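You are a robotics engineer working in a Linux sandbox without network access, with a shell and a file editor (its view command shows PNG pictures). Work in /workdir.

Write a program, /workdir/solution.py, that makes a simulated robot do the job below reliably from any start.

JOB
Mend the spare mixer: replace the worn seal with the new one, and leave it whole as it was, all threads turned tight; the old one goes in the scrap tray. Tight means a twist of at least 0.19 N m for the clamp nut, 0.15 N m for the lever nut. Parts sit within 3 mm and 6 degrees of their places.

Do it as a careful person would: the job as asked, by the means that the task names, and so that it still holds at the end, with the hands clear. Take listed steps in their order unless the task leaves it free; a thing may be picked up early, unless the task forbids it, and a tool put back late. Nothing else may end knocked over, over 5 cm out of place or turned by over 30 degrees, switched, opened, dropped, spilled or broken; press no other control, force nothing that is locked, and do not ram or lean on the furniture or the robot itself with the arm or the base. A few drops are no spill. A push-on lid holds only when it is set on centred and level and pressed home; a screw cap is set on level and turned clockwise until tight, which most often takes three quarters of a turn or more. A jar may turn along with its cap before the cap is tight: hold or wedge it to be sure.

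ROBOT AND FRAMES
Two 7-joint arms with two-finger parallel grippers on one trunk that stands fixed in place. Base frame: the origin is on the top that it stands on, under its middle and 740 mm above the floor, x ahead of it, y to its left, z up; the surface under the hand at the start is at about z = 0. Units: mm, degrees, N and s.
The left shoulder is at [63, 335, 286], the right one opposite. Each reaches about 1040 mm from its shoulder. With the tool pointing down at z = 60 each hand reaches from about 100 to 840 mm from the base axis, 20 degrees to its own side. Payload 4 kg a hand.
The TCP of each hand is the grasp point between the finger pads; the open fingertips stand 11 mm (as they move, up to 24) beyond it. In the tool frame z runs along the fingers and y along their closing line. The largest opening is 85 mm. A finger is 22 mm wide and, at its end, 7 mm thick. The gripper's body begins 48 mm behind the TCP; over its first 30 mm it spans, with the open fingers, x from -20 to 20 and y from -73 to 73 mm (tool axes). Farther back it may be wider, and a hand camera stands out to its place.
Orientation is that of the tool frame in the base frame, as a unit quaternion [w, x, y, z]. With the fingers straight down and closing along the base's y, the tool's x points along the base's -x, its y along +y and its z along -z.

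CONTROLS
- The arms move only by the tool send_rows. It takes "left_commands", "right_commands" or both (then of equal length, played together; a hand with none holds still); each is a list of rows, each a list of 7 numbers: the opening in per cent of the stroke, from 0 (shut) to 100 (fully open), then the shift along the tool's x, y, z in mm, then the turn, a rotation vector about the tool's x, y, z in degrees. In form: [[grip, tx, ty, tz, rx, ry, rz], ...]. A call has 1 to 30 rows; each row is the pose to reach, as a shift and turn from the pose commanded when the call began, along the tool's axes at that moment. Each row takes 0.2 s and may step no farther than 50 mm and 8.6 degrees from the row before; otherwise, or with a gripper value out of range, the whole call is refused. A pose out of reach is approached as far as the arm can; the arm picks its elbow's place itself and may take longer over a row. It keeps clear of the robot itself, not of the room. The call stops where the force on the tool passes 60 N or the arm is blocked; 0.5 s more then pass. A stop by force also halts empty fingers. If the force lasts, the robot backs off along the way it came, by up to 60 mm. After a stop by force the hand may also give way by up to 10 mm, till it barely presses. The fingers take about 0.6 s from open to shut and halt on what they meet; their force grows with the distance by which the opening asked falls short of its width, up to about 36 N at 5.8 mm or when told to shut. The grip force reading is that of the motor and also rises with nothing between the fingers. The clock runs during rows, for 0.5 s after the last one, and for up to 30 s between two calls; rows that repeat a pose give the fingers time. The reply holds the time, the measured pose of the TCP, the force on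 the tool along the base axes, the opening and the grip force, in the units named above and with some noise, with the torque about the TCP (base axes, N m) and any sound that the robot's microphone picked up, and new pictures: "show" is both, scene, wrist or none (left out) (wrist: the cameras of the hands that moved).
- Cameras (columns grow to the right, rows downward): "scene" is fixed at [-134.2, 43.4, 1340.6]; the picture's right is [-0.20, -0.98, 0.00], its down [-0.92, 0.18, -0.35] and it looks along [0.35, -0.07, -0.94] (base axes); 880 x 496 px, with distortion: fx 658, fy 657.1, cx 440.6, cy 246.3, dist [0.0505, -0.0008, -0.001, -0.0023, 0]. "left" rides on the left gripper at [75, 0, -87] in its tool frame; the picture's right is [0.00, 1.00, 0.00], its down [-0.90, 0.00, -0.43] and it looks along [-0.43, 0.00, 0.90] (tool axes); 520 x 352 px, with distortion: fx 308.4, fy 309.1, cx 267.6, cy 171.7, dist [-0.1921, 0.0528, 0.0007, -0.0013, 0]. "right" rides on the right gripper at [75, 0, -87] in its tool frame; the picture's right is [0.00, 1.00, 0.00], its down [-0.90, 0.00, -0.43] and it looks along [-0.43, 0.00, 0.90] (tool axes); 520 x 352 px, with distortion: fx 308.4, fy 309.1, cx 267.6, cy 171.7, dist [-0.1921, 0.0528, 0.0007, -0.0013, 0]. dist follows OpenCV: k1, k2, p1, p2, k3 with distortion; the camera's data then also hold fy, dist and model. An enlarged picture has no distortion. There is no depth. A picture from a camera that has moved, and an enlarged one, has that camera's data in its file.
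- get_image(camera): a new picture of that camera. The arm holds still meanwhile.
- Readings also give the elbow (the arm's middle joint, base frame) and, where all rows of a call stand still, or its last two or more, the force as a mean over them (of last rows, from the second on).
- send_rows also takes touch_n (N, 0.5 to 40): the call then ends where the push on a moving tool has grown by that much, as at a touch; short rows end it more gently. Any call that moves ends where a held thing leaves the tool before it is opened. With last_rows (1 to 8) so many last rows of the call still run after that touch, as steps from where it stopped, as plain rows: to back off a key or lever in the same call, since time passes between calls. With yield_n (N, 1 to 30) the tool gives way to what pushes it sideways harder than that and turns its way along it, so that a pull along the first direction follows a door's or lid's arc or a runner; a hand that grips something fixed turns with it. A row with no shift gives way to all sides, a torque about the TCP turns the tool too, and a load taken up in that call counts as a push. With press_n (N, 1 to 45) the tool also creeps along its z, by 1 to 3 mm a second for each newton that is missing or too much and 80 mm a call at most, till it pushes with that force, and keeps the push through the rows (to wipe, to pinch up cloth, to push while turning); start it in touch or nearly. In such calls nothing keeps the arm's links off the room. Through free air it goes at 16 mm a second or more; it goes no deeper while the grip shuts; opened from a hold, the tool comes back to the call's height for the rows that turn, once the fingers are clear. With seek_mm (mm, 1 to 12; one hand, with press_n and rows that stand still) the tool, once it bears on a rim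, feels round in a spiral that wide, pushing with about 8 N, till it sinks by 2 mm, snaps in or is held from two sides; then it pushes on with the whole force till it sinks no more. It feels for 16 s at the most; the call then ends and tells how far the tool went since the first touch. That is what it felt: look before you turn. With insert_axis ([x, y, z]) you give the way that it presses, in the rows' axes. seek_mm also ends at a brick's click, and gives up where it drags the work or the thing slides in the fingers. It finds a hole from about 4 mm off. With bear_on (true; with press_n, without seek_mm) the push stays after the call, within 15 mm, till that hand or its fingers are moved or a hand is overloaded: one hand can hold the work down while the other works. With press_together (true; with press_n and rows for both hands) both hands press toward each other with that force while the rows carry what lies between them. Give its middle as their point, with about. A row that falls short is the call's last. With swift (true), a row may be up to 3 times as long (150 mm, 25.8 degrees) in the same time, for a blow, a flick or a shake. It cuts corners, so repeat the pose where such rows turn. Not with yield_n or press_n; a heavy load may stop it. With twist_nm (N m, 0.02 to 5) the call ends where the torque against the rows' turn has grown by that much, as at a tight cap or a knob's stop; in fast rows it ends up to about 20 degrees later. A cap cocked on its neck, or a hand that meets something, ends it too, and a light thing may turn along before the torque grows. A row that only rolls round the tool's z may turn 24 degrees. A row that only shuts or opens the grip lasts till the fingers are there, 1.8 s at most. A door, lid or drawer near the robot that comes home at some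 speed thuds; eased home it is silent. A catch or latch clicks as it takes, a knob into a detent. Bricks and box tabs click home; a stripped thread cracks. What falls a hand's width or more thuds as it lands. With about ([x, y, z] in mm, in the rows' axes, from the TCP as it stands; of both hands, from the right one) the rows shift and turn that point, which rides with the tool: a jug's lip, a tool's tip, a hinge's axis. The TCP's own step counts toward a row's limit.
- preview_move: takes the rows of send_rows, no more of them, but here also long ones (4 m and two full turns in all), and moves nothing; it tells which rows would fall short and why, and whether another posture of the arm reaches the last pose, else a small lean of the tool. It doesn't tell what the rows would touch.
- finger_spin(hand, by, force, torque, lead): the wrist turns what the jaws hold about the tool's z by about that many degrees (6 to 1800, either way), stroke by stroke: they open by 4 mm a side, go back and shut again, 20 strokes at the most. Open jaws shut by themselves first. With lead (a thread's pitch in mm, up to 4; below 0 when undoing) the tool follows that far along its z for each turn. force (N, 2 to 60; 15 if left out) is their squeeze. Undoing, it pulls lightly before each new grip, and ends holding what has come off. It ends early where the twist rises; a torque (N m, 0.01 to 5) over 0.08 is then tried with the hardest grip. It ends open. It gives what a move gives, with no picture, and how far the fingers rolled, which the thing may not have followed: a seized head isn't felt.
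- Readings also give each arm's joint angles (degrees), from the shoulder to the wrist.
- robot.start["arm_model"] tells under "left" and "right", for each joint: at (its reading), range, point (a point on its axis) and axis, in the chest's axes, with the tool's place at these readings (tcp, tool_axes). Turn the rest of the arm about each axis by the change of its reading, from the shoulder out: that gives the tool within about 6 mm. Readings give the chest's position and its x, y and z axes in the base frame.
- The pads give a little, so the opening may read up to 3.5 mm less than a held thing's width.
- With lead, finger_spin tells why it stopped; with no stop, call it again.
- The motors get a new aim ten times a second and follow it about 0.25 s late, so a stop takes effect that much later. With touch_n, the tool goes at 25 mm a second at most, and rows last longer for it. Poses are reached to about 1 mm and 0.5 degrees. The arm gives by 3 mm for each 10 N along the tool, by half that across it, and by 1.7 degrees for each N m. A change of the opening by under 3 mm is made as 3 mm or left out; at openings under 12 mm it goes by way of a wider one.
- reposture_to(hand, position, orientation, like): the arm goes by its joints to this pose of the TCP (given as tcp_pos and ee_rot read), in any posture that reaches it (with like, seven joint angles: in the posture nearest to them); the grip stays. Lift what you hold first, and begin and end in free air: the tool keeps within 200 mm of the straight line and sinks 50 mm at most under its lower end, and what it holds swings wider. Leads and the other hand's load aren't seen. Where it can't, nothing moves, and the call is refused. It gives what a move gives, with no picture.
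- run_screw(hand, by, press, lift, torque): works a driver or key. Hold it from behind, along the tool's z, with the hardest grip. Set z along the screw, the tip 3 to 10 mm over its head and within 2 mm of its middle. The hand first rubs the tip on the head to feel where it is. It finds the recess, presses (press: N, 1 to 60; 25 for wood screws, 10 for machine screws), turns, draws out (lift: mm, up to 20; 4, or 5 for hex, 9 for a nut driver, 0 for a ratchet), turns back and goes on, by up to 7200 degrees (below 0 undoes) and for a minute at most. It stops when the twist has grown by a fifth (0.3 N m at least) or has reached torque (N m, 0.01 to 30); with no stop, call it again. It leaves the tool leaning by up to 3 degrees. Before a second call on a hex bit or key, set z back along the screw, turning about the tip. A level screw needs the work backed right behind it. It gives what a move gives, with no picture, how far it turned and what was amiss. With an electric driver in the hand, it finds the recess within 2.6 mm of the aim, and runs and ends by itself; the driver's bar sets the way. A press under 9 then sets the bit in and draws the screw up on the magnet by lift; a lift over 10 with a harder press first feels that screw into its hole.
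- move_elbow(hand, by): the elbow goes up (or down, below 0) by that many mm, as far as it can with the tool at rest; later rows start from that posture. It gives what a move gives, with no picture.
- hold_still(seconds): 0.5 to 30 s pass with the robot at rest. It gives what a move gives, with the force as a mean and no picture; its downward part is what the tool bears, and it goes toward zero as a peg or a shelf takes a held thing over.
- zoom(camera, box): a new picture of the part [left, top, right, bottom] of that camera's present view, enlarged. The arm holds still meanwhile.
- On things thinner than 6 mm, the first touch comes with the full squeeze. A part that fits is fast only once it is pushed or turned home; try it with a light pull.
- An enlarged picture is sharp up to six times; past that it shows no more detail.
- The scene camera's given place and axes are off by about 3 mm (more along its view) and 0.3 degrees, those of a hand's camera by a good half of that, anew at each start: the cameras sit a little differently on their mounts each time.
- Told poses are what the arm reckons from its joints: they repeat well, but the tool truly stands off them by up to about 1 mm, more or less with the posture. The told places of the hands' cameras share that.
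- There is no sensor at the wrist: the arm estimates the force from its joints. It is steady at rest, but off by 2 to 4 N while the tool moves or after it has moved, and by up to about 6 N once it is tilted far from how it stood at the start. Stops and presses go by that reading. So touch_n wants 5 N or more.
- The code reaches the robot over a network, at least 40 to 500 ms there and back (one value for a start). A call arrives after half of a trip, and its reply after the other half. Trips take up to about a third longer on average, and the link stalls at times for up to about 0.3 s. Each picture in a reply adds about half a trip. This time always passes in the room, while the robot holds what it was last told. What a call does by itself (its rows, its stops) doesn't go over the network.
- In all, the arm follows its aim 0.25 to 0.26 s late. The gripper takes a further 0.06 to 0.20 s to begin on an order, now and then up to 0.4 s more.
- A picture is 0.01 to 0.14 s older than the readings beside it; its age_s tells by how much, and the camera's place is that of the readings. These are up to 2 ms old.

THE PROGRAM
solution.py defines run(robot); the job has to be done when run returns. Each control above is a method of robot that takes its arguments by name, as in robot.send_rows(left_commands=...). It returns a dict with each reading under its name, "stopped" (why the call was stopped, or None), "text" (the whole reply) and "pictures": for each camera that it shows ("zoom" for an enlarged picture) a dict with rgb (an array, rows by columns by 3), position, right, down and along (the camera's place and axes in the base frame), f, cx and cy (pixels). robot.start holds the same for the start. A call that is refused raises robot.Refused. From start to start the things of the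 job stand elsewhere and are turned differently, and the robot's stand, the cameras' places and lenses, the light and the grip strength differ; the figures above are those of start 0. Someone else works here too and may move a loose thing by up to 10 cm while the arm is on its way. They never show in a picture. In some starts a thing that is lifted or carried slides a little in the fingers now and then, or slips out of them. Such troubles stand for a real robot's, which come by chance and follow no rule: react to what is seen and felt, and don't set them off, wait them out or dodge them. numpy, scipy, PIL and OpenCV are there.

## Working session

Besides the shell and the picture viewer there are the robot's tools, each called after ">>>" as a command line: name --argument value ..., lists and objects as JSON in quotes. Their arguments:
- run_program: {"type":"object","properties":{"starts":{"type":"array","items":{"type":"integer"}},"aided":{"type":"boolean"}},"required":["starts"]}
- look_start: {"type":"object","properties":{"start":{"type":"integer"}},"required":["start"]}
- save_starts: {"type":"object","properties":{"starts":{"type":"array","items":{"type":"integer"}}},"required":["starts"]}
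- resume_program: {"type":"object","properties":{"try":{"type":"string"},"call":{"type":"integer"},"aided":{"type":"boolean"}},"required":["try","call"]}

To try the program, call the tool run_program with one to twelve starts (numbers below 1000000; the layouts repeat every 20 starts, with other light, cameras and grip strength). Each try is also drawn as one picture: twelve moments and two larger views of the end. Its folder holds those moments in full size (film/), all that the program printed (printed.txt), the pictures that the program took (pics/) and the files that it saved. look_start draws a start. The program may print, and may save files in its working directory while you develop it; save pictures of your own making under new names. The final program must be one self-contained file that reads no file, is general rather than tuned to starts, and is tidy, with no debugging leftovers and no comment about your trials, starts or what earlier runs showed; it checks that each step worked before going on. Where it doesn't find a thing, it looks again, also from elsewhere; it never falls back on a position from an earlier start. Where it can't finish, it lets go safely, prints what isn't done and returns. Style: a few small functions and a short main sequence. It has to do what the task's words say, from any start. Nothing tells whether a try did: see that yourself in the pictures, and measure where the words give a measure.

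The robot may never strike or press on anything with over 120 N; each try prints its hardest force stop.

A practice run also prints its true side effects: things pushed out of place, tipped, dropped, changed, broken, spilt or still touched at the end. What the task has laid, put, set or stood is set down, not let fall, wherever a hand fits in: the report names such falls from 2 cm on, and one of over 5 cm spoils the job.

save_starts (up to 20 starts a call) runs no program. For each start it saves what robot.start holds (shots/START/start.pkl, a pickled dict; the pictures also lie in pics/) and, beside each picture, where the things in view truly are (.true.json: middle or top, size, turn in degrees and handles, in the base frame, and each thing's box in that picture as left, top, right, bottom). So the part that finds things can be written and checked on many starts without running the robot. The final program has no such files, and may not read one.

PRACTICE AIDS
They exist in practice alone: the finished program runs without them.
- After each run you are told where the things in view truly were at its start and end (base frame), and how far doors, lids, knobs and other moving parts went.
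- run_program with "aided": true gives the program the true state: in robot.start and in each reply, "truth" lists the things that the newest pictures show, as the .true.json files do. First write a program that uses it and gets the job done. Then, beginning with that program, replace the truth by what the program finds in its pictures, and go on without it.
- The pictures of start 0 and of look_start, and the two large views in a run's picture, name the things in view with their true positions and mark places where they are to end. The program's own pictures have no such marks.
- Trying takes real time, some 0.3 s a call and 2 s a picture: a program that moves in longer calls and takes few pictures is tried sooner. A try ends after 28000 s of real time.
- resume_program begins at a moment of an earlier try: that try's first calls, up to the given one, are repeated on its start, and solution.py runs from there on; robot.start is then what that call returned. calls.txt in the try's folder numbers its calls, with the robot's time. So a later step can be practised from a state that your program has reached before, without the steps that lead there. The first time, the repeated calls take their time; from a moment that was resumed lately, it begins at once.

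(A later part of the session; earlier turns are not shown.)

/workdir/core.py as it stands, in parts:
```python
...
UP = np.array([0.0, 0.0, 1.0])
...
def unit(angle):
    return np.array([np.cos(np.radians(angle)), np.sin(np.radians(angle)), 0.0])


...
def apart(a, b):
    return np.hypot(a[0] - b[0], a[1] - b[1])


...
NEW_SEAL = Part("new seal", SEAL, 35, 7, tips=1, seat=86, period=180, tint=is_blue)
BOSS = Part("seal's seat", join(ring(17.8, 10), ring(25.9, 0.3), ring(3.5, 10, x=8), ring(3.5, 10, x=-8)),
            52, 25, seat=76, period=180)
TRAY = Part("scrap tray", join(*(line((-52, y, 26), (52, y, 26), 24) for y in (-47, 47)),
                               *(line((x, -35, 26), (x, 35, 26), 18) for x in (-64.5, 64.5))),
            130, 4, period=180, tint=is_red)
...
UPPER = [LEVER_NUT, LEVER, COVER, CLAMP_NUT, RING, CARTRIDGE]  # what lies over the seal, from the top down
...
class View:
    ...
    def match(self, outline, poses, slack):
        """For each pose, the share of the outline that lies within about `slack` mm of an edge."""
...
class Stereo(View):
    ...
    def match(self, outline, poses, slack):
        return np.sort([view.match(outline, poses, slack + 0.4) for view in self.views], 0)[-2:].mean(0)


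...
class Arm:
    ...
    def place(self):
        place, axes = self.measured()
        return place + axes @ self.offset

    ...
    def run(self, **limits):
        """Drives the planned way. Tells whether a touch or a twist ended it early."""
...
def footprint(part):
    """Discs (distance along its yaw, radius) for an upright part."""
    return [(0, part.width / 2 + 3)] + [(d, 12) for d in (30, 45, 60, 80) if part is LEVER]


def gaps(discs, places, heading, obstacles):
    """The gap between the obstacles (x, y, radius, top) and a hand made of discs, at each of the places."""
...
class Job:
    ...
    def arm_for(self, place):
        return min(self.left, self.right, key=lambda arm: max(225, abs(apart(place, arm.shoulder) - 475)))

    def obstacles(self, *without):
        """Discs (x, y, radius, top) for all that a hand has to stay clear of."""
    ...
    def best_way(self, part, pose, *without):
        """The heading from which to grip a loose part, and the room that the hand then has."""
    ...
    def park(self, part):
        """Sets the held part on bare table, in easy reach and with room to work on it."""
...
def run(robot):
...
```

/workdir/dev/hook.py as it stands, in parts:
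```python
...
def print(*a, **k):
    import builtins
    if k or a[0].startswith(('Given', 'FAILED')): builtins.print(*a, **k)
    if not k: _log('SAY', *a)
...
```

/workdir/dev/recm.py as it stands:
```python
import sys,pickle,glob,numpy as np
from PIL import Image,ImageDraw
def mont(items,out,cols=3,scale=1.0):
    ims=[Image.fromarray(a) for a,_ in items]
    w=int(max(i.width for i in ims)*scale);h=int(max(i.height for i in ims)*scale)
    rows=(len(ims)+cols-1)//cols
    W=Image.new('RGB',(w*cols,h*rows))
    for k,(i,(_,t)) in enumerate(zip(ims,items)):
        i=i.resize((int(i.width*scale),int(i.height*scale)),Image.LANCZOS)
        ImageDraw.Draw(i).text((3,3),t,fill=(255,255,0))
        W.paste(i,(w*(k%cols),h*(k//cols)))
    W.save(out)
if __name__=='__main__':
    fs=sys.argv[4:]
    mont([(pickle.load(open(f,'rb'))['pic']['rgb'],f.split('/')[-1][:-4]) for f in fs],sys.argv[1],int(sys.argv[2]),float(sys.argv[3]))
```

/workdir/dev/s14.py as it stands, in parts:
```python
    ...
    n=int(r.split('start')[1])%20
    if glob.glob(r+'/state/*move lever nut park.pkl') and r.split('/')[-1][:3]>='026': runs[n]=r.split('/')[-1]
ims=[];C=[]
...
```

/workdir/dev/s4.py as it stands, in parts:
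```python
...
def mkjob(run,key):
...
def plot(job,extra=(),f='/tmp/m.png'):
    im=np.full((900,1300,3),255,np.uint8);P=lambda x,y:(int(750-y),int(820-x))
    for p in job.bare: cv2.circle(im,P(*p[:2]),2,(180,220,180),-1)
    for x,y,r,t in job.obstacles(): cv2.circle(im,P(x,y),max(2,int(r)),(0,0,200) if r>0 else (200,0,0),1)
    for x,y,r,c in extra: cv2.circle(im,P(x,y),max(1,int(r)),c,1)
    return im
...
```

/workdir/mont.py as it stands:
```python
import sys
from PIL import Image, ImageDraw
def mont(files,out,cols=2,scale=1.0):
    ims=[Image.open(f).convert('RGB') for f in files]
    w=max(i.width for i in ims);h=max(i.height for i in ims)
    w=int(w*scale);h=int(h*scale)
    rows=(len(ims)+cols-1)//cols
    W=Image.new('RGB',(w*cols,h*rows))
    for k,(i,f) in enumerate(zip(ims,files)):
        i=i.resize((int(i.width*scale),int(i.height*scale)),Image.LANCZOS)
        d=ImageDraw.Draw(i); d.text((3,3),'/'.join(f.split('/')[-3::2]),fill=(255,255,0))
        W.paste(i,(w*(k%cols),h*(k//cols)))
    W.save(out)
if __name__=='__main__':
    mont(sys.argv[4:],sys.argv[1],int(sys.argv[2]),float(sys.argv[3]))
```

View /tmp/m.png

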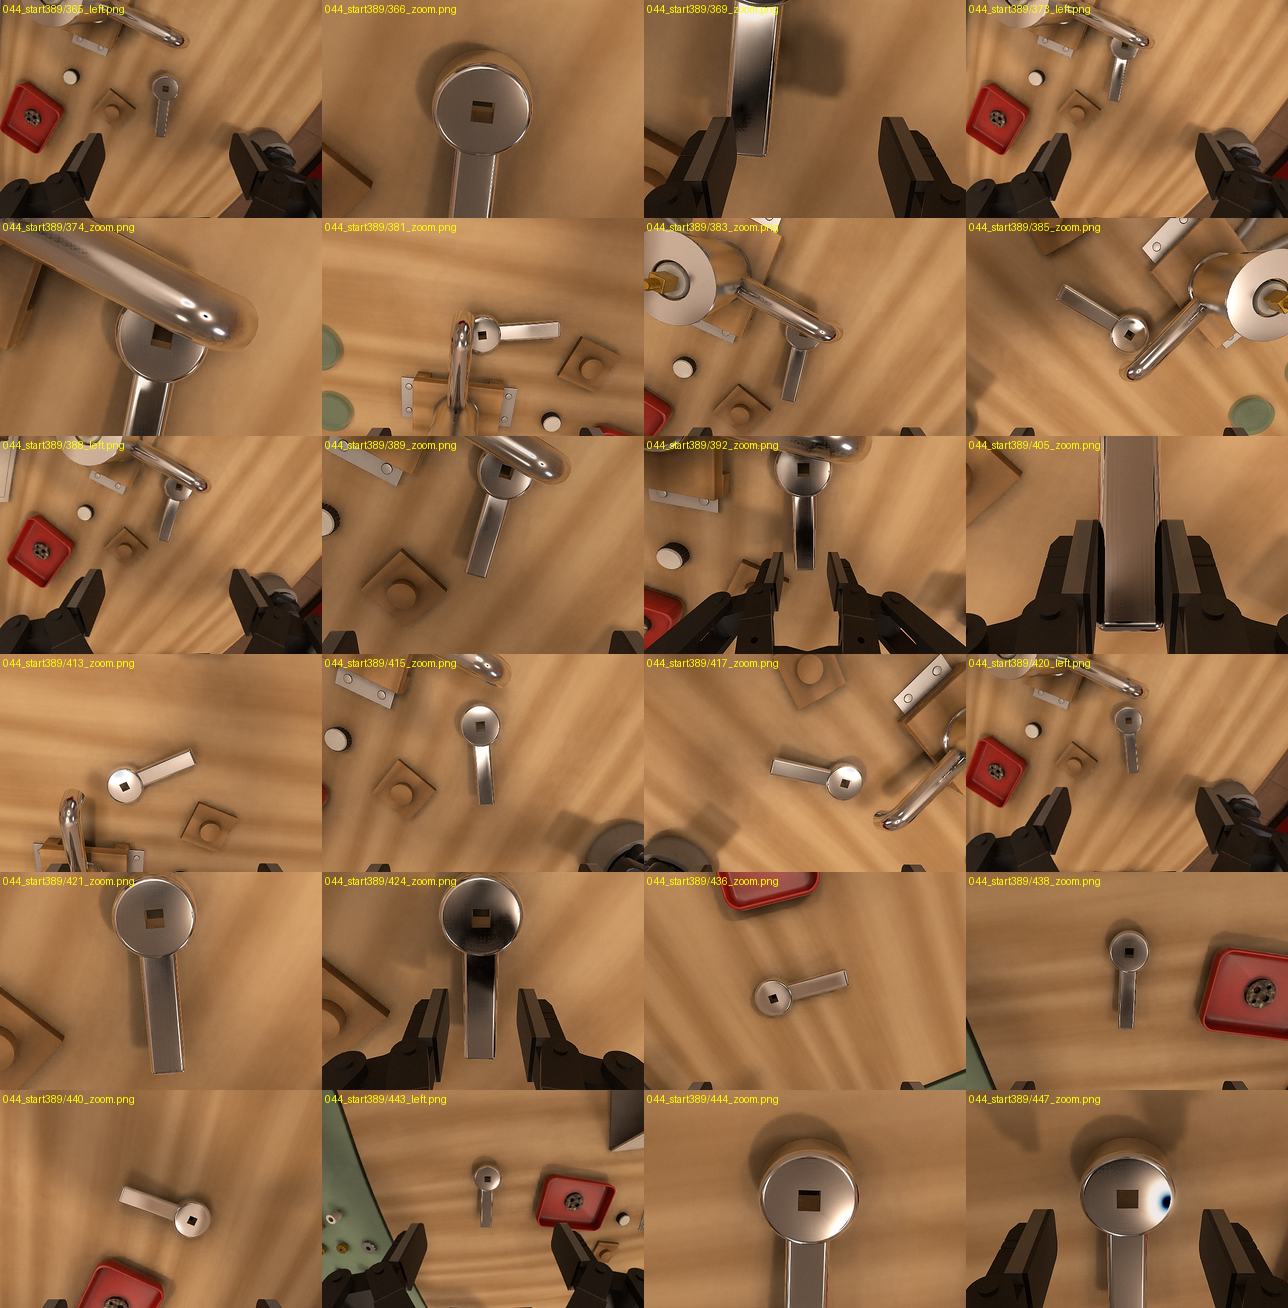

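```bash
cd /workdir && for s in 381 382 385; do echo "## $s"; awk '{c=($4=="send_rows")?"r":($4=="zoom"?"Z":($4=="get_image"?"I":($4=="finger_spin"?"SPIN":"P"))); if(c!="r") printf " %s%s@%d ", c,$1,$2; else printf "."}' runs/044_start$s/calls.txt; echo; done; grep -h "did not get the clamp" runs/*/log.txt runs/*/printed.txt | sort | uniq -c;  grep -l "did not get the clamp" runs/*/log.txt runs/*/printed.txt
```

```text
## 381
 P1@8  P2@16 . I4@16  Z5@18  Z6@19  P7@22 . I9@24  P10@30 . I12@31  P13@34 . I15@35  P16@38 . I18@39 .. Z21@46 . Z23@48 . Z25@51 . Z27@53 .. Z30@56 ........................... Z58@153 ....... Z66@168 ....... Z74@182 ....... Z82@199 ....... Z90@215 ....... Z98@231 ..................... Z120@294 ....... Z128@310 ....... Z136@324 ....... Z144@341 ....... Z152@354 ....... Z160@368 ...... I167@377 .. Z170@380 ...... I177@393 . I179@395  Z180@396 . P182@403  P183@407 .. Z186@412 . Z188@415 . Z190@417 . I192@421  Z193@423 .. Z196@426 ..... Z202@434 . Z204@437 ...... Z211@446 . P213@453  P214@457 . I216@460  Z217@462 ... Z221@467 ..... Z227@478 . Z229@480 ...... Z236@490 . I238@496  Z239@496 .. Z242@501 ..... Z248@512 . Z250@513 ...... Z257@525 . I259@530  Z260@531 .. Z263@534 ....... I271@545  Z272@547 .. Z275@551 ...... Z282@566 . Z284@568 ........................... SPIN312@648 . Z314@650 . I316@655  Z317@656 .. Z320@659 ...... Z327@673 . Z329@674 ......... Z339@693 . I341@697  Z342@699 .. Z345@702 ..... Z351@713 . Z353@715 ...... Z360@725 . I362@729  Z363@729 .. Z366@733 ..... Z372@744 . Z374@745 .......................................... SPIN417@866 . Z419@869 . Z421@871 ...... Z428@880 .
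## 382
 P1@8  P2@16 . I4@17  Z5@18  Z6@20  P7@23 . I9@26  P10@31 . I12@32  P13@35 . I15@37  P16@40 . I18@42 .. Z21@50 . Z23@53 . Z25@56 . Z27@58 .. Z30@62 ........................... Z58@162 ....... Z66@180 ....... Z74@194 ....... Z82@210 ....... Z90@224 ....... Z98@238 ..................... Z120@300 ....... Z128@318 ....... Z136@333 ....... Z144@351 ....... Z152@369 ....... Z160@387 ...... I167@397 .. Z170@402 ...... I177@416 . I179@418  Z180@419 . P182@424  P183@430 .. Z186@434 . Z188@437 . Z190@440 . I192@445  Z193@446 .. Z196@450 ..... Z202@459 . Z204@461 ...... Z211@471 . P213@479  P214@483 . I216@489  Z217@491 .. Z220@494 ..... Z226@509 . Z228@511 ....... Z236@523 . I238@529  Z239@529 .. Z242@533 ...... Z249@546 . Z251@547 ...... Z258@559 . I260@563  Z261@564 .. Z264@567 ....... I272@580  Z273@582 .. Z276@585 ..... Z282@598 . Z284@600 ............................... SPIN316@690 . Z318@693 . I320@695  Z321@697 .. Z324@700 ..... Z330@711 . Z332@713 ......... Z342@733 . I344@737  Z345@738 .. Z348@742 ..... Z354@754 . Z356@757 ...... Z363@768 . I365@772  Z366@773 .. Z369@776 ..... Z375@788 . Z377@789 ........................................... SPIN421@911 . Z423@914 . Z425@915 ...... Z432@926 .
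## 385
 P1@8  P2@15 . I4@16  Z5@17  Z6@19  P7@22 . I9@24  P10@30 . I12@31  P13@33 . I15@35  P16@38 . I18@39 .. Z21@46 . Z23@49 . Z25@52 . Z27@55 .. Z30@58 ........................... Z58@160 ....... Z66@175 ....... Z74@188 ....... Z82@204 ....... Z90@218 ....... Z98@232 ..................... Z120@296 ....... Z128@311 ....... Z136@325 ....... Z144@340 ....... Z152@356 ....... Z160@371 ...... I167@381 .. Z170@384 ...... I177@396 . I179@398  Z180@399 . I182@402  Z183@403 .. Z186@406 ..... Z192@415 . Z194@418 ...... Z201@428 . I203@431  Z204@434 .. Z207@437 ..... Z213@452 . Z215@454 ...... Z222@464 . I224@468  Z225@469 .. Z228@473 ..... Z234@483 . Z236@485 ...... Z243@498 . I245@501  Z246@502 .. Z249@505 ..... Z255@517 . Z257@519 .......................... SPIN284@602 . Z286@605 . I288@607  Z289@609 .. Z292@612 ..... Z298@622 . Z300@624 ......... Z310@644 . I312@647  Z313@648 .. Z316@651 ..... Z322@662 . Z324@663 ...... Z331@674 . I333@677  Z334@678 .. Z337@681 ..... Z343@693 . Z345@694 .......................................... SPIN388@820 . Z390@822 . Z392@824 .
      2 <run_path>.Trouble: the fingers did not get the clamp nut
      2 FAILED <run_path>.Trouble: the fingers did not get the clamp nut
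      8 SAY clamp nut: the fingers did not get the clamp nut
      9 clamp nut: the fingers did not get the clamp nut
runs/021_start61/log.txt
runs/021_start75/log.txt
runs/022_start114/log.txt
runs/024_start140/log.txt
runs/027_start211/log.txt
runs/021_start61/printed.txt
runs/021_start75/printed.txt
runs/022_start114/printed.txt
runs/024_start140/printed.txt
runs/044_start381/printed.txt
runs/044_start382/printed.txt
```

```bash
cd /workdir && python3 - <<'E'
import subprocess,glob
out=[]
for s,ns in (('381',(259,260,263,271,272,275)),('382',(260,261,264,272,273,276))):
    calls=[l.split() for l in open(f'runs/044_start{s}/calls.txt')]
    picc=[int(c[0]) for c in calls if c[3] in('zoom','get_image')]
    files=[f for f in sorted(glob.glob(f'runs/044_start{s}/pics/*.png')) if '/000_' not in f]
    assert len(files)==len(picc),(len(files),len(picc))
    out+=[files[picc.index(n)] for n in ns]
print(out)
subprocess.run(['python3','mont.py','/tmp/m.png','3','0.85']+out)
E
```

```text
['runs/044_start381/pics/299_left.png', 'runs/044_start381/pics/300_zoom.png', 'runs/044_start381/pics/303_zoom.png', 'runs/044_start381/pics/312_left.png', 'runs/044_start381/pics/313_zoom.png', 'runs/044_start381/pics/316_zoom.png', 'runs/044_start382/pics/302_left.png', 'runs/044_start382/pics/303_zoom.png', 'runs/044_start382/pics/306_zoom.png', 'runs/044_start382/pics/315_left.png', 'runs/044_start382/pics/316_zoom.png', 'runs/044_start382/pics/319_zoom.png']
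```

View /tmp/m.png

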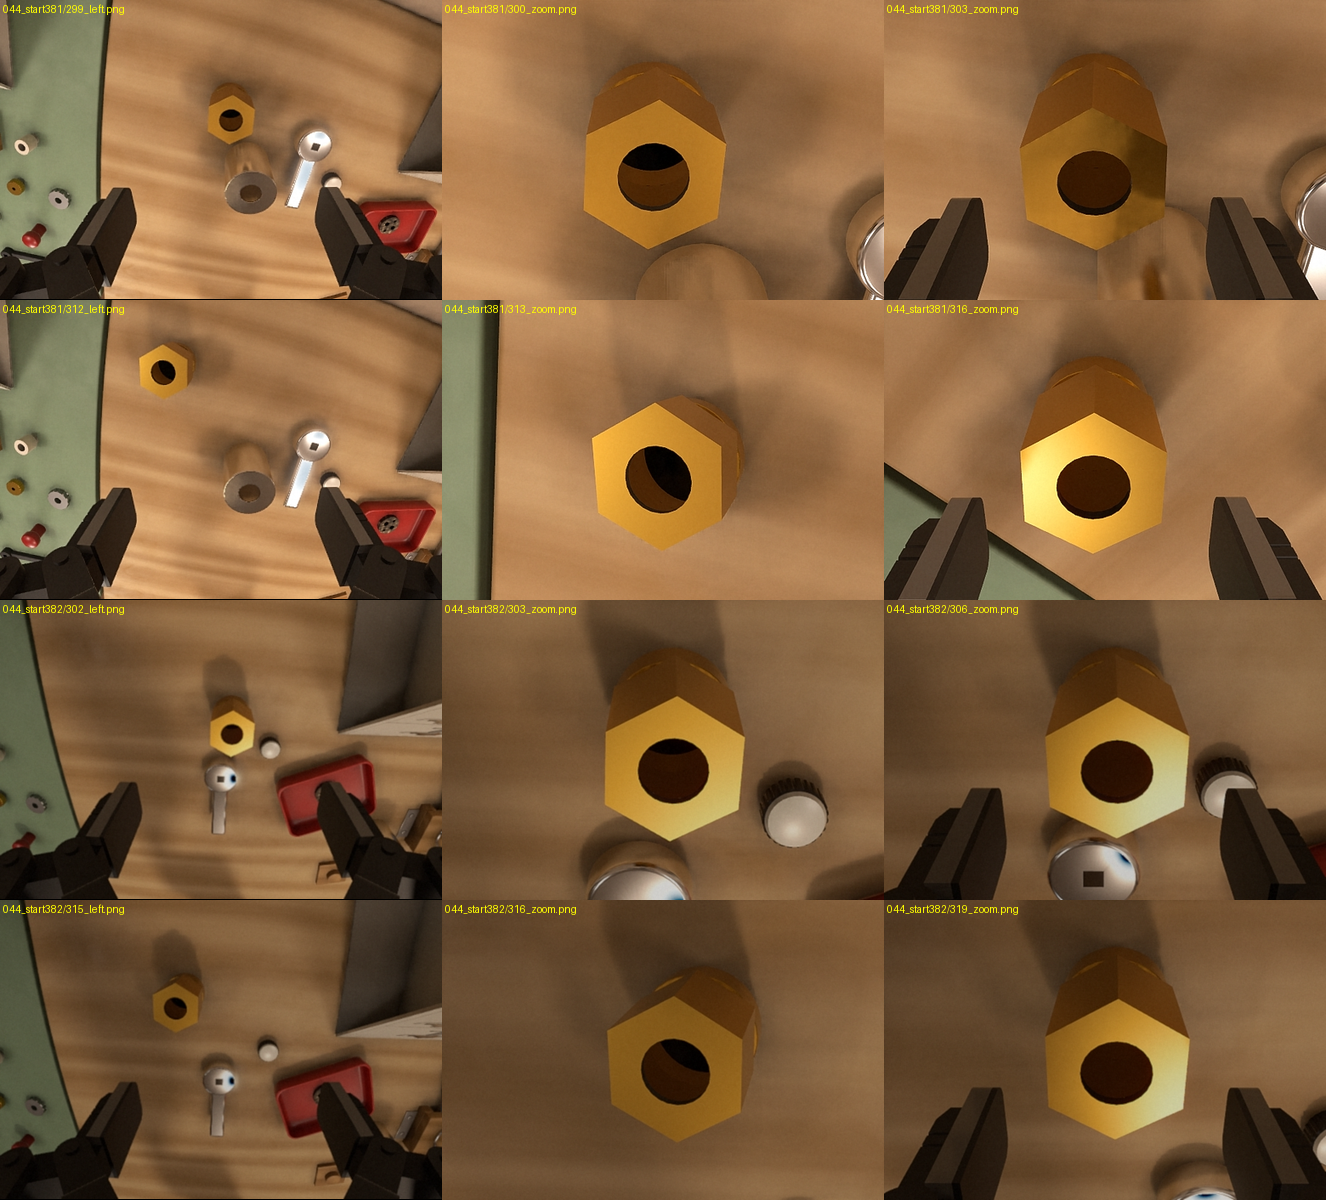

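```bash
cd /workdir && cat dev/s4.py | head -60; for r in 026 028 030 031 032 033 040 041; do echo $r $(ls -d runs/${r}_* 2>/dev/null | wc -l) $(ls runs/${r}_*/state 2>/dev/null | grep -c "put_on"); done
```

```text
from ev import *
import zlib,sys
def mkjob(run,key):
    f=sorted(glob.glob(f'/workdir/runs/{run}*/state/*{key}.pkl'))[0];st=pickle.loads(zlib.decompress(open(f,'rb').read()))
    job=Job.__new__(Job)
    for s in('left','right'): setattr(job,s,Arm.__new__(Arm))
    def un(v):
        if isinstance(v,tuple) and len(v)==2 and isinstance(v[0],str):
            if v[0]=='PART': return parts()[v[1]]
            if v[0]=='VIEW': w=View.__new__(View);vars(w).update(v[1]);return w
            if v[0]=='ARM': return getattr(job,v[1])
            if v[0]=='DICT': return {un(a):un(b) for a,b in v[1]}
        if isinstance(v,list): return [un(x) for x in v]
        return v
    for k,v in st['job'].items(): setattr(job,k,un(v))
    for s,d in st['arms'].items():
        for k,v in d.items(): setattr(getattr(job,s),k,v if k in('reply','picture') else un(v))
    return job
def plot(job,extra=(),f='/tmp/m.png'):
    im=np.full((900,1300,3),255,np.uint8);P=lambda x,y:(int(750-y),int(820-x))
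    for p in job.bare: cv2.circle(im,P(*p[:2]),2,(180,220,180),-1)
    for x,y,r,t in job.obstacles(): cv2.circle(im,P(x,y),max(2,int(r)),(0,0,200) if r>0 else (200,0,0),1)
    for x,y,r,c in extra: cv2.circle(im,P(x,y),max(1,int(r)),c,1)
    return im
if __name__=='__main__':
    ims=[]
    for run,key in(('028_start221','recover cartridge'),('028_start223','recover clamp nut'),('028_start224','recover cartridge'),('028_start227','recover cartridge')):
        job=mkjob(run,key);arm=job.arm;ob=job.obstacles()
        ahead,aside=(job.bare[:,:2]-job.axis).T
        places=job.bare[(aside>60)&(ahead<np.where(aside>300,220,100))]
        best=[]
        for h in range(-160,161,10):
            tw=abs(h-bearing((places-arm.shoulder).T));able=(tw<100)&arm.can_swing(places,h)
            if able.any():
                g=gaps(SWEEP,places[able],h,ob);best.append((round(g.max()),h,places[able][g.argmax()]))
        best.sort(key=lambda b:-b[0]);print(run,best[:3])
        _,h,p=best[0]
        ims.append((plot(job,[(*(p+x*unit(h))[:2],r,(0,150,0)) for x,y,r,b in SWEEP]),run))
    mont(ims,'/tmp/m.png',2,0.6)
026 10 70
028 10 31
030 10 47
031 1 0
032 1 0
033 1 0
040 12 40
041 12 43
```

```bash
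cd /workdir && cat dev/mock.py | head -120
```

```text
"""smoke test: ideal robot, vision stubbed. python3 mock.py [seed]"""
import sys,os,pickle,runpy,glob,numpy as np
from scipy.spatial.transform import Rotation as R
os.makedirs('/tmp/mock',exist_ok=True);os.chdir('/tmp/mock');os.system('rm -rf log.txt rec state')
G=runpy.run_path('/workdir/solution.py');G=G['run'].__globals__
rng=np.random.default_rng(int(sys.argv[1]) if len(sys.argv)>1 else 0)
start=pickle.load(open(sorted(glob.glob('/workdir/shots/0/start.pkl'))[0],'rb'))
def frames():
    f=sys._getframe()
    while f: yield f; f=f.f_back
def ctx(name): return next((f for f in frames() if f.f_code.co_name==name),None)
class Refused(Exception): pass
class Robot:
    Refused=Refused
    def __init__(s):
        s.start=start;s.w={'left':85,'right':85};s.t=0
        s.p={h:np.array(start[h+'_tcp_pos'],float) for h in s.w};s.R={h:R.from_quat(np.roll(start[h+'_ee_rot'],-1)) for h in s.w}
    def reply(s,stopped=None,text='',**k):
        r=dict(stopped=stopped,text=text,time_s=round(s.t,1),**k)
        for h in s.w: r.update({h+'_tcp_pos':s.p[h].round(1).tolist(),h+'_ee_rot':np.roll(s.R[h].as_quat(),1).tolist(),h+'_opening':s.w[h],h+'_ft_force':[0,0,0],h+'_moment':[0,0,0],h+'_finger_force':0,h+'_joint angles':[0,20,0,0,0,60,0]})
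        return r
    def send_rows(s,left_commands=None,right_commands=None,show=None,**k):
        h='left' if left_commands else 'right';rows=np.array(left_commands or right_commands,float);assert 1<=len(rows)<=30
        last=np.zeros(7)
        for row in rows:
            d=np.linalg.norm(row[1:4]-last[1:4]);a=np.degrees((R.from_rotvec(row[4:],degrees=True)*R.from_rotvec(last[4:],degrees=True).inv()).magnitude())
            assert 0<=row[0]<=100.001 and d<=50 and (a<=8.6 or a<=24 and abs(row[4:6]-last[4:6]).max()<1e-6),(row,last);last=row
        s.p[h]=s.p[h]+s.R[h].apply(last[1:4]);s.R[h]=s.R[h]*R.from_rotvec(last[4:],degrees=True);s.t+=0.2*len(rows)+0.6
        f=ctx('close_on');s.w[h]=last[0]*0.85 or (f.f_locals['part'].width-1 if f else s.w[h])
        return s.reply(text='heard: snap' if ctx('press_home') else '')
    def reposture_to(s,hand,position,orientation,like):
        s.p[hand]=np.array(position);s.R[hand]=R.from_quat(np.roll(orientation,-1));s.t+=5;return s.reply()
    def finger_spin(s,**k): return s.reply('torque asked')
    def get_image(s,camera): return s.reply(pictures={camera:start['pictures'][camera]})
    def zoom(s,camera,box): return s.reply(pictures={'zoom':start['pictures'][camera]})
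def find(self,part,guess,reach,tries=3):
    pose=np.array(guess,float);sc=0.8
    if ctx('survey') and reach[0]>100: pose[:2]={'mixer':(279,-120),'new seal':(215,46),'scrap tray':(349,111)}[part.name]
    if ctx('survey') and part.name=='lever': pose[3]=180
    if ctx('sight_on_table'): sc=rng.uniform(0.3,0.75 if part.fallen else 0.85);pose[3]=rng.uniform(-180,180)
    if ctx('sight_on_mixer'): sc=rng.uniform(0.2,0.65);pose[4:]=rng.uniform(-1,1,2)*reach[4]
    if ctx('measure_hold') and reach[5]: pose[4:]=rng.normal(0,[0.2,2])
    return [(sc,pose)]
G['_find' if '_find' in G else 'x']=find
if '_find' not in G or G['_find'] is not find or 'x' in G: G['View'].find=find
G['_changes' if '_changes' in G else 'changes']=lambda *a:[np.array([rng.uniform(150,400),rng.uniform(-100,300),0])][:rng.integers(0,4)]
sys.path[:0]=['/workdir/dev'];from st import state
j=state('022_start100',1);G['bare_table']=lambda v:(j['bare'],np.array(j['clutter']))
if '_SCALE' in G: G['_S']['rng']=rng
G['run'](Robot())
```

```bash
cd /workdir/dev && cat ev.py | head -30; cat > mc.py <<'E'
"""share of shifted parts that are hard to grip, with the parking plan of core.py"""
from s4 import *
import collections
def plan(run):
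    job=mkjob(run,'move lever nut park'); job.unseen=[]; job.arm=job.left
    def sd(part,place,heading): job.loose[part]=np.array([*place[:2],0,heading+180,0,0.]); job.stack.remove(part)
    job.set_down=sd
    for p in UPPER: job.park(p)
    return job
rng=np.random.default_rng(0); tot=collections.Counter(); seen=set(); ims=[]
for d in sorted(glob.glob('/workdir/runs/04[01]_*')+glob.glob('/workdir/runs/026_*')+glob.glob('/workdir/runs/030_*')):
    run=d.split('/')[-1]; lay=int(run.split('start')[1])%20
    if lay in seen: continue
    try: job=plan(run)
    except Exception as e: print(run,repr(e)); continue
    seen.add(lay); del job.loose[NEW_SEAL]; job.stack=[BOSS,NEW_SEAL]; bad=[]; c=collections.Counter(); im=plot(job)
    for part in UPPER[::-1]:
        home=job.loose[part].copy()
        for _ in range(150):
            pose=home.copy(); pose[:2]+=rng.uniform(40,100)*unit(rng.uniform(0,360))[:2]; pose[3]+=rng.uniform(-15,15)
            ob=job.obstacles(part); low=ob[(ob[:,2]!=12)|(ob[:,3]!=80)]; low[low[:,2]<0,2]=0
            if gaps([(x,0,r,0) for x,r in footprint(part)],pose[None,:3]*[1,1,0]-UP*10,pose[3],low)[0]<3: continue
            if np.hypot(*(job.loose[TRAY][:2]-pose[:2]))<60: continue
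            if np.abs(cdist([pose[:2]],job.bare[:,:2])).min()>60: continue
            job.arm=job.arm_for(pose); c['n']+=1
            others=[p for p in job.loose if p in UPPER]
            room=job.best_way(part,pose,*others)[1]; r=apart(pose,job.arm.shoulder)
            kind='reach' if not 245<r<720 else 'room' if room<-6 else None
            if kind: c[kind]+=1; c[kind+' '+part.name]+=1; cv2.circle(im,(int(750-pose[1]),int(820-pose[0])),4,(255,0,255) if kind=='room' else (0,0,0),-1)
        del job.loose[part]; job.stack.append(part)
    print(lay,dict(c)); tot+=c; ims.append((im[200:800,150:1050],str(lay)))
print(tot); mont(ims,'/tmp/m.png',4,0.42)
E
time python3 mc.py
```

```text
import sys;sys.path[:0]=['/workdir','/workdir/dev']
import core
from core import *
import pickle,glob,time
from recm import mont
np.set_printoptions(precision=1,suppress=True,linewidth=200)
def parts(): return {p.name:p for p in vars(core).values() if isinstance(p,Part)}
def records(runs,who=None,part=None):
    for f in sorted(sum((glob.glob(f'/workdir/runs/{r}*/rec/*.pkl') for r in runs.split(',')),[])):
        d=pickle.load(open(f,'rb'))
        for k in d.get('finds',[]):
            if 'eye' in k and (who is None or k['who'] in who) and (part is None or k['part'] in part):
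                k=dict(k);k['id']=f.split('/')[-3].replace('_start',':')+'/'+f[-7:-4];k['pic']=d['pic'];k['truth']=d['truth']
                v=View(d['pic'],np.zeros(3));v.eye,v.axes=k['eye'],k['axes'];k['view']=v
                t=k['true']
                if t is not None:
                    t=np.r_[t[:4],0,0]
                    if k['who']=='measure_hold':
                        p,H=k['hand'];t[:3]=(t[:3]-p)@H;t[3]=wrap(t[3]-bearing(H[:,0]))
                k['t']=t
                yield k
def draw(view,model,pose,im=None,colour=(0,255,0)):
    im=view.rgb.copy() if im is None else im
    R=axes_of(np.array(pose,float));P=model[0]@R.T+pose[:3]
    u,v,ok=view.pixels(P);ok&=((model[2]@R.T)*(view.eye-P)).sum(1)>=0
    for a,b in zip(u[ok],v[ok]): im[max(0,int(round(b))-0):int(round(b))+2,max(0,int(round(a))-0):int(round(a))+2]=colour
    return im
def edges(view):
    im=view.rgb.copy();im[view.gaps.min(0)==0]=(0,200,255);return im
def load(run,n):
0 {'n': 438, 'room': 16, 'room clamp nut': 1, 'room lever': 14, 'room lever nut': 1}
1 {'n': 558, 'room': 28, 'room cartridge': 5, 'room thrust ring': 5, 'room lever': 13, 'room lever nut': 5}Traceback (most recent call last):
  File "/workdir/dev/mc.py", line 27, in <module>
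    room=job.best_way(part,pose,*others)[1]; r=apart(pose,job.arm.shoulder)
         ~~~~~~~~~~~~^^^^^^^^^^^^^^^^^^^
  File "/workdir/core.py", line 911, in best_way
    easy, axis, obstacles = self.arm.easy(pose), axes_of(pose)[:, 2], self.obstacles(part, *without)
                                                                      ~~~~~~~~~~~~~~^^^^^^^^^^^^^^^^
  File "/workdir/core.py", line 714, in obstacles
    discs = [(0, 0, 150, 1000), (*self.axis, 30, self.top), (*self.axis, 75, 45), (*self.stand[:2], 40, 12)]
                                  ^^^^^^^^^
  File "/workdir/core.py", line 667, in axis
    return self.axes[self.arm.side]
           ~~~~~~~~~^^^^^^^^^^^^^^^
KeyError: 'right'

real	0m22.209s
user	0m21.890s
sys	0m0.377s
```

```bash
cd /workdir/dev && sed -i "s/job.unseen=\[\]; job.arm=job.left/job.unseen=[]; job.arm=job.left; job.axes['right']=job.axes['left']/" mc.py && time python3 mc.py
```

```text
0 {'n': 438, 'room': 16, 'room clamp nut': 1, 'room lever': 14, 'room lever nut': 1}
1 {'n': 558, 'room': 28, 'room cartridge': 5, 'room thrust ring': 5, 'room lever': 13, 'room lever nut': 5}
2 {'n': 501, 'room': 20, 'room thrust ring': 3, 'room lever': 17}
3 {'n': 507, 'room': 14, 'room cartridge': 1, 'room lever': 13}
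4 {'n': 503, 'room': 49, 'room cartridge': 7, 'room thrust ring': 5, 'room lever': 19, 'room lever nut': 18}
5 {'n': 527, 'room': 33, 'room thrust ring': 1, 'room cover': 3, 'room lever': 7, 'room lever nut': 22}
6 {'n': 410, 'room': 20, 'room cover': 5, 'room lever': 7, 'room lever nut': 8}
7 {'n': 466, 'room': 17, 'room thrust ring': 3, 'room lever': 14}
8 {'n': 405, 'room': 45, 'room cartridge': 9, 'room thrust ring': 12, 'room clamp nut': 2, 'room lever': 19, 'room lever nut': 3}
9 {'n': 460, 'room': 19, 'room thrust ring': 2, 'room clamp nut': 7, 'room cover': 6, 'room lever': 1, 'room lever nut': 3}
10 {'n': 432, 'room': 4, 'room cover': 3, 'room lever': 1}
12 {'n': 371, 'room': 22, 'room cartridge': 1, 'room thrust ring': 4, 'room lever': 16, 'room lever nut': 1}
15 {'n': 404, 'room': 27, 'room cover': 1, 'room lever': 26}
19 {'n': 420, 'room': 10, 'room lever': 10}
11 {'n': 505, 'room': 24, 'room cartridge': 7, 'room lever': 3, 'room lever nut': 14}
13 {'n': 456, 'room': 38, 'room cartridge': 15, 'room thrust ring': 3, 'room clamp nut': 3, 'room lever': 12, 'room lever nut': 5}
14 {'n': 548, 'room': 5, 'room thrust ring': 2, 'room cover': 2, 'room lever': 1}
16 {'n': 489, 'room': 12, 'room clamp nut': 1, 'room lever': 9, 'room lever nut': 2}
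Counter({'n': 8400, 'room': 403, 'room lever': 202, 'room lever nut': 82, 'room cartridge': 45, 'room thrust ring': 40, 'room cover': 20, 'room clamp nut': 14})
real	2m46.033s
user	2m42.796s
sys	0m3.334s
```

View /tmp/m.png

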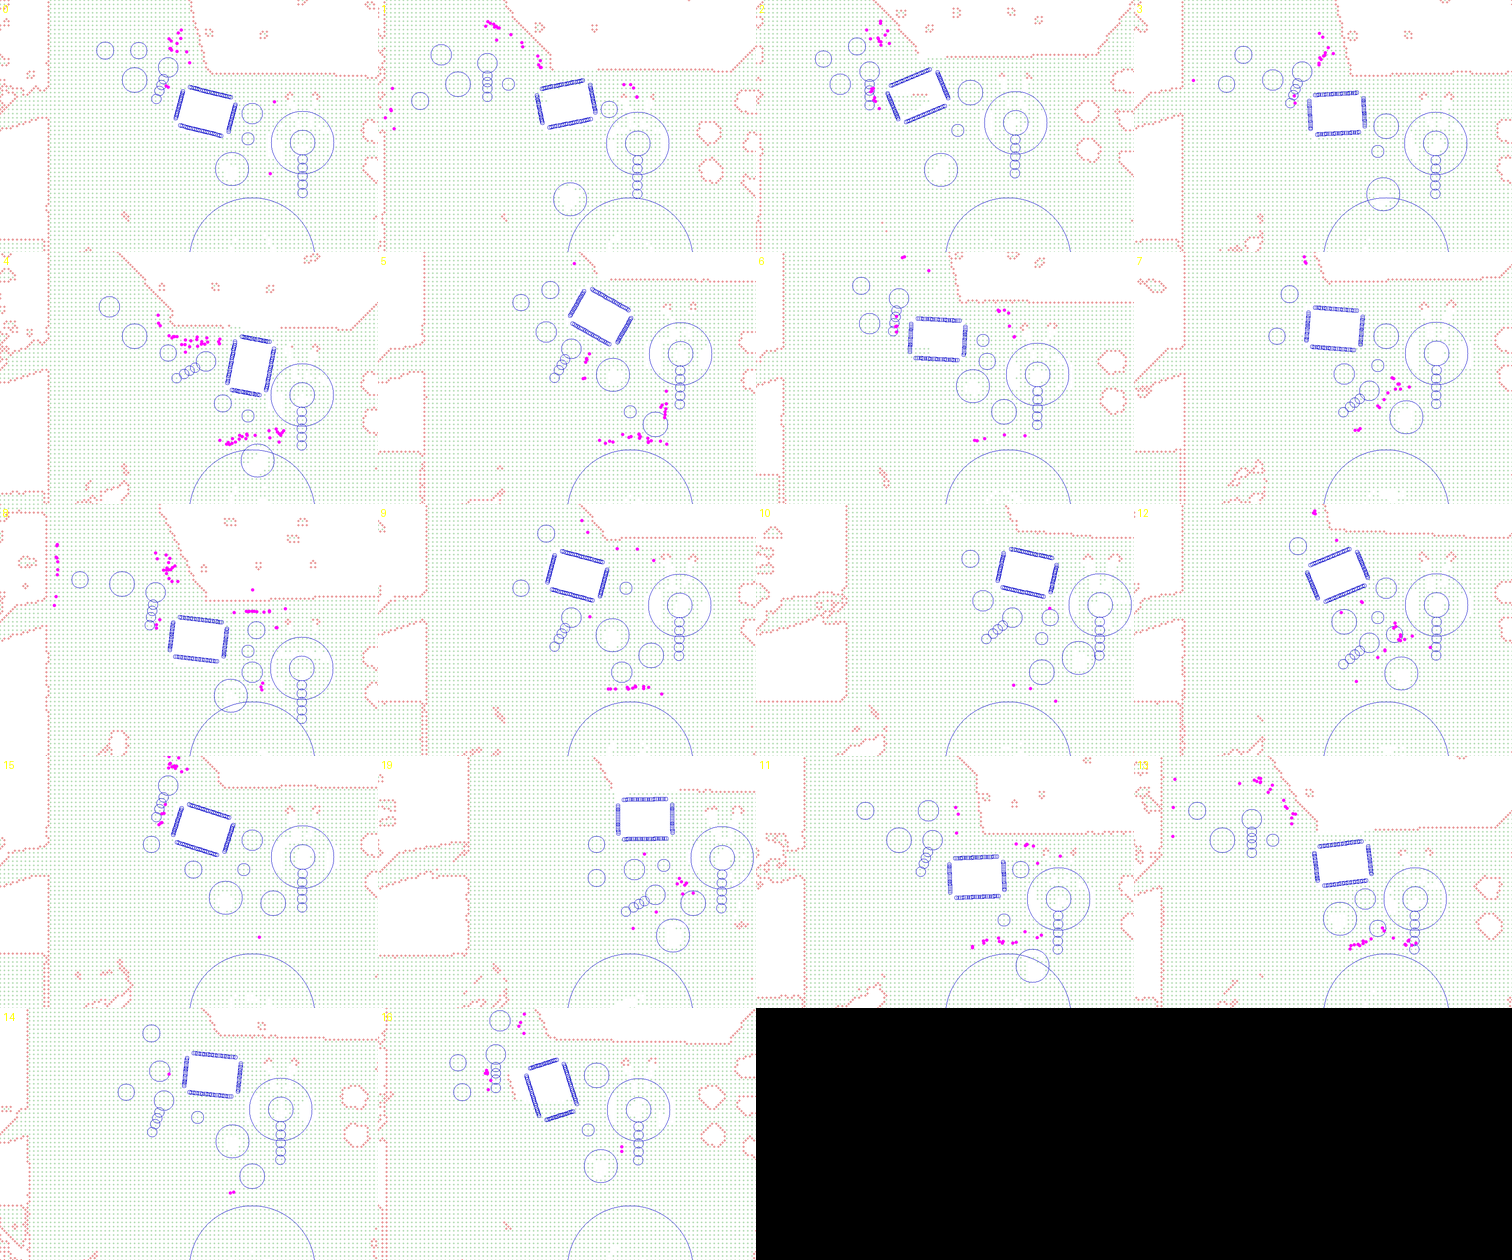

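```bash
cd /workdir && python3 - <<'E'
import re,glob,collections,numpy as np
S=collections.defaultdict(list)
for f in sum((glob.glob(f'runs/{r}_*/log.txt') for r in ('026','027','028','029','030','036','040','041')),[]):
    for l in open(f):
        m=re.match(r'  FIND \d+ (calibrate|inspect|measure_hold|pick|put_on) ([a-z\' ]+?) \[([\d.]+)',l)
        if m: S[m[1],m[2]].append(float(m[3]))
for k,v in sorted(S.items()): print(k,len(v),np.round(np.percentile(v,[0,2,10,50]),2))
E
```

```text
('calibrate', 'cartridge') 9 [0.53 0.53 0.54 0.57]
('calibrate', 'clamp nut') 3 [0.6  0.6  0.61 0.64]
('calibrate', 'cover') 2 [0.34 0.34 0.34 0.34]
('calibrate', 'lever nut') 246 [0.77 0.8  0.82 0.9 ]
('calibrate', "seal's seat") 33 [0.64 0.66 0.68 0.73]
('calibrate', 'worn seal') 13 [0.26 0.38 0.76 0.81]
('inspect', 'cartridge') 134 [0.15 0.17 0.54 0.61]
('inspect', 'clamp nut') 132 [0.6  0.62 0.63 0.67]
('inspect', 'cover') 130 [0.57 0.6  0.63 0.66]
('inspect', 'lever') 254 [0.11 0.17 0.59 0.65]
('inspect', 'lever nut') 131 [0.85 0.87 0.88 0.9 ]
('inspect', 'new seal') 52 [0.79 0.79 0.81 0.86]
('inspect', 'thrust ring') 134 [0.1  0.51 0.69 0.72]
('inspect', 'worn seal') 89 [0.5  0.5  0.74 0.79]
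('measure_hold', 'cartridge') 436 [0.   0.12 0.55 0.62]
('measure_hold', 'clamp nut') 250 [0.09 0.47 0.57 0.81]
('measure_hold', 'cover') 265 [0.21 0.54 0.67 0.78]
('measure_hold', 'lever') 192 [0.52 0.56 0.59 0.7 ]
('measure_hold', 'lever nut') 234 [0.6  0.67 0.71 0.82]
('measure_hold', 'new seal') 371 [0.55 0.59 0.71 0.82]
('measure_hold', 'stem') 221 [0.48 0.51 0.55 0.64]
('measure_hold', 'thrust ring') 308 [0.13 0.4  0.51 0.76]
('measure_hold', 'worn seal') 506 [0.46 0.65 0.74 0.8 ]
('pick', 'cartridge') 110 [0.48 0.52 0.59 0.65]
('pick', 'clamp nut') 70 [0.57 0.58 0.62 0.69]
('pick', 'cover') 81 [0.06 0.37 0.68 0.77]
('pick', 'lever') 92 [0.08 0.14 0.62 0.67]
('pick', 'lever nut') 67 [0.07 0.11 0.84 0.87]
('pick', 'new seal') 67 [0.74 0.81 0.84 0.89]
('pick', 'thrust ring') 98 [0.   0.35 0.7  0.84]
('pick', 'worn seal') 36 [0.42 0.43 0.78 0.84]
('put_on', 'cartridge') 94 [0.4  0.42 0.44 0.57]
('put_on', 'clamp nut') 45 [0.56 0.58 0.61 0.66]
('put_on', 'cover') 85 [0.41 0.42 0.44 0.73]
('put_on', 'new seal') 59 [0.74 0.74 0.76 0.79]
('put_on', "seal's seat") 56 [0.59 0.59 0.6  0.66]
```

```bash
cd /workdir && grep -n -E "FIND [0-9]+ calibrate (cover|worn seal \[0\.[0-6])" runs/*/log.txt | cut -c1-200; grep -c "not where it seemed" runs/0[234]*/log.txt | grep -v ":0"
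```

```text
runs/027_start211/log.txt:403:  FIND 279 calibrate worn seal [0.26, 0.25, 0.22] [ 281.5 -119.7   87.6  164.     0.     0. ] err=[ 2.5 -0.7  1.1] -19.0 tilt=0.0 1.6s
runs/041_start361/log.txt:123:  FIND 91 calibrate cover [0.35, 0.35, 0.35] [277.8 -23.1  77.1 179.3   0.    0. ] err=[-1.2 -3.1  1.1] 0.0 tilt=0.0 1.4s
runs/041_start361/log.txt:128:  FIND 94 calibrate cover [0.34, 0.34, 0.34] [277.6 -22.9  76.9 179.3   0.    0. ] err=[-1.4 -2.9  0.9] 0.0 tilt=0.0 1.5s
```

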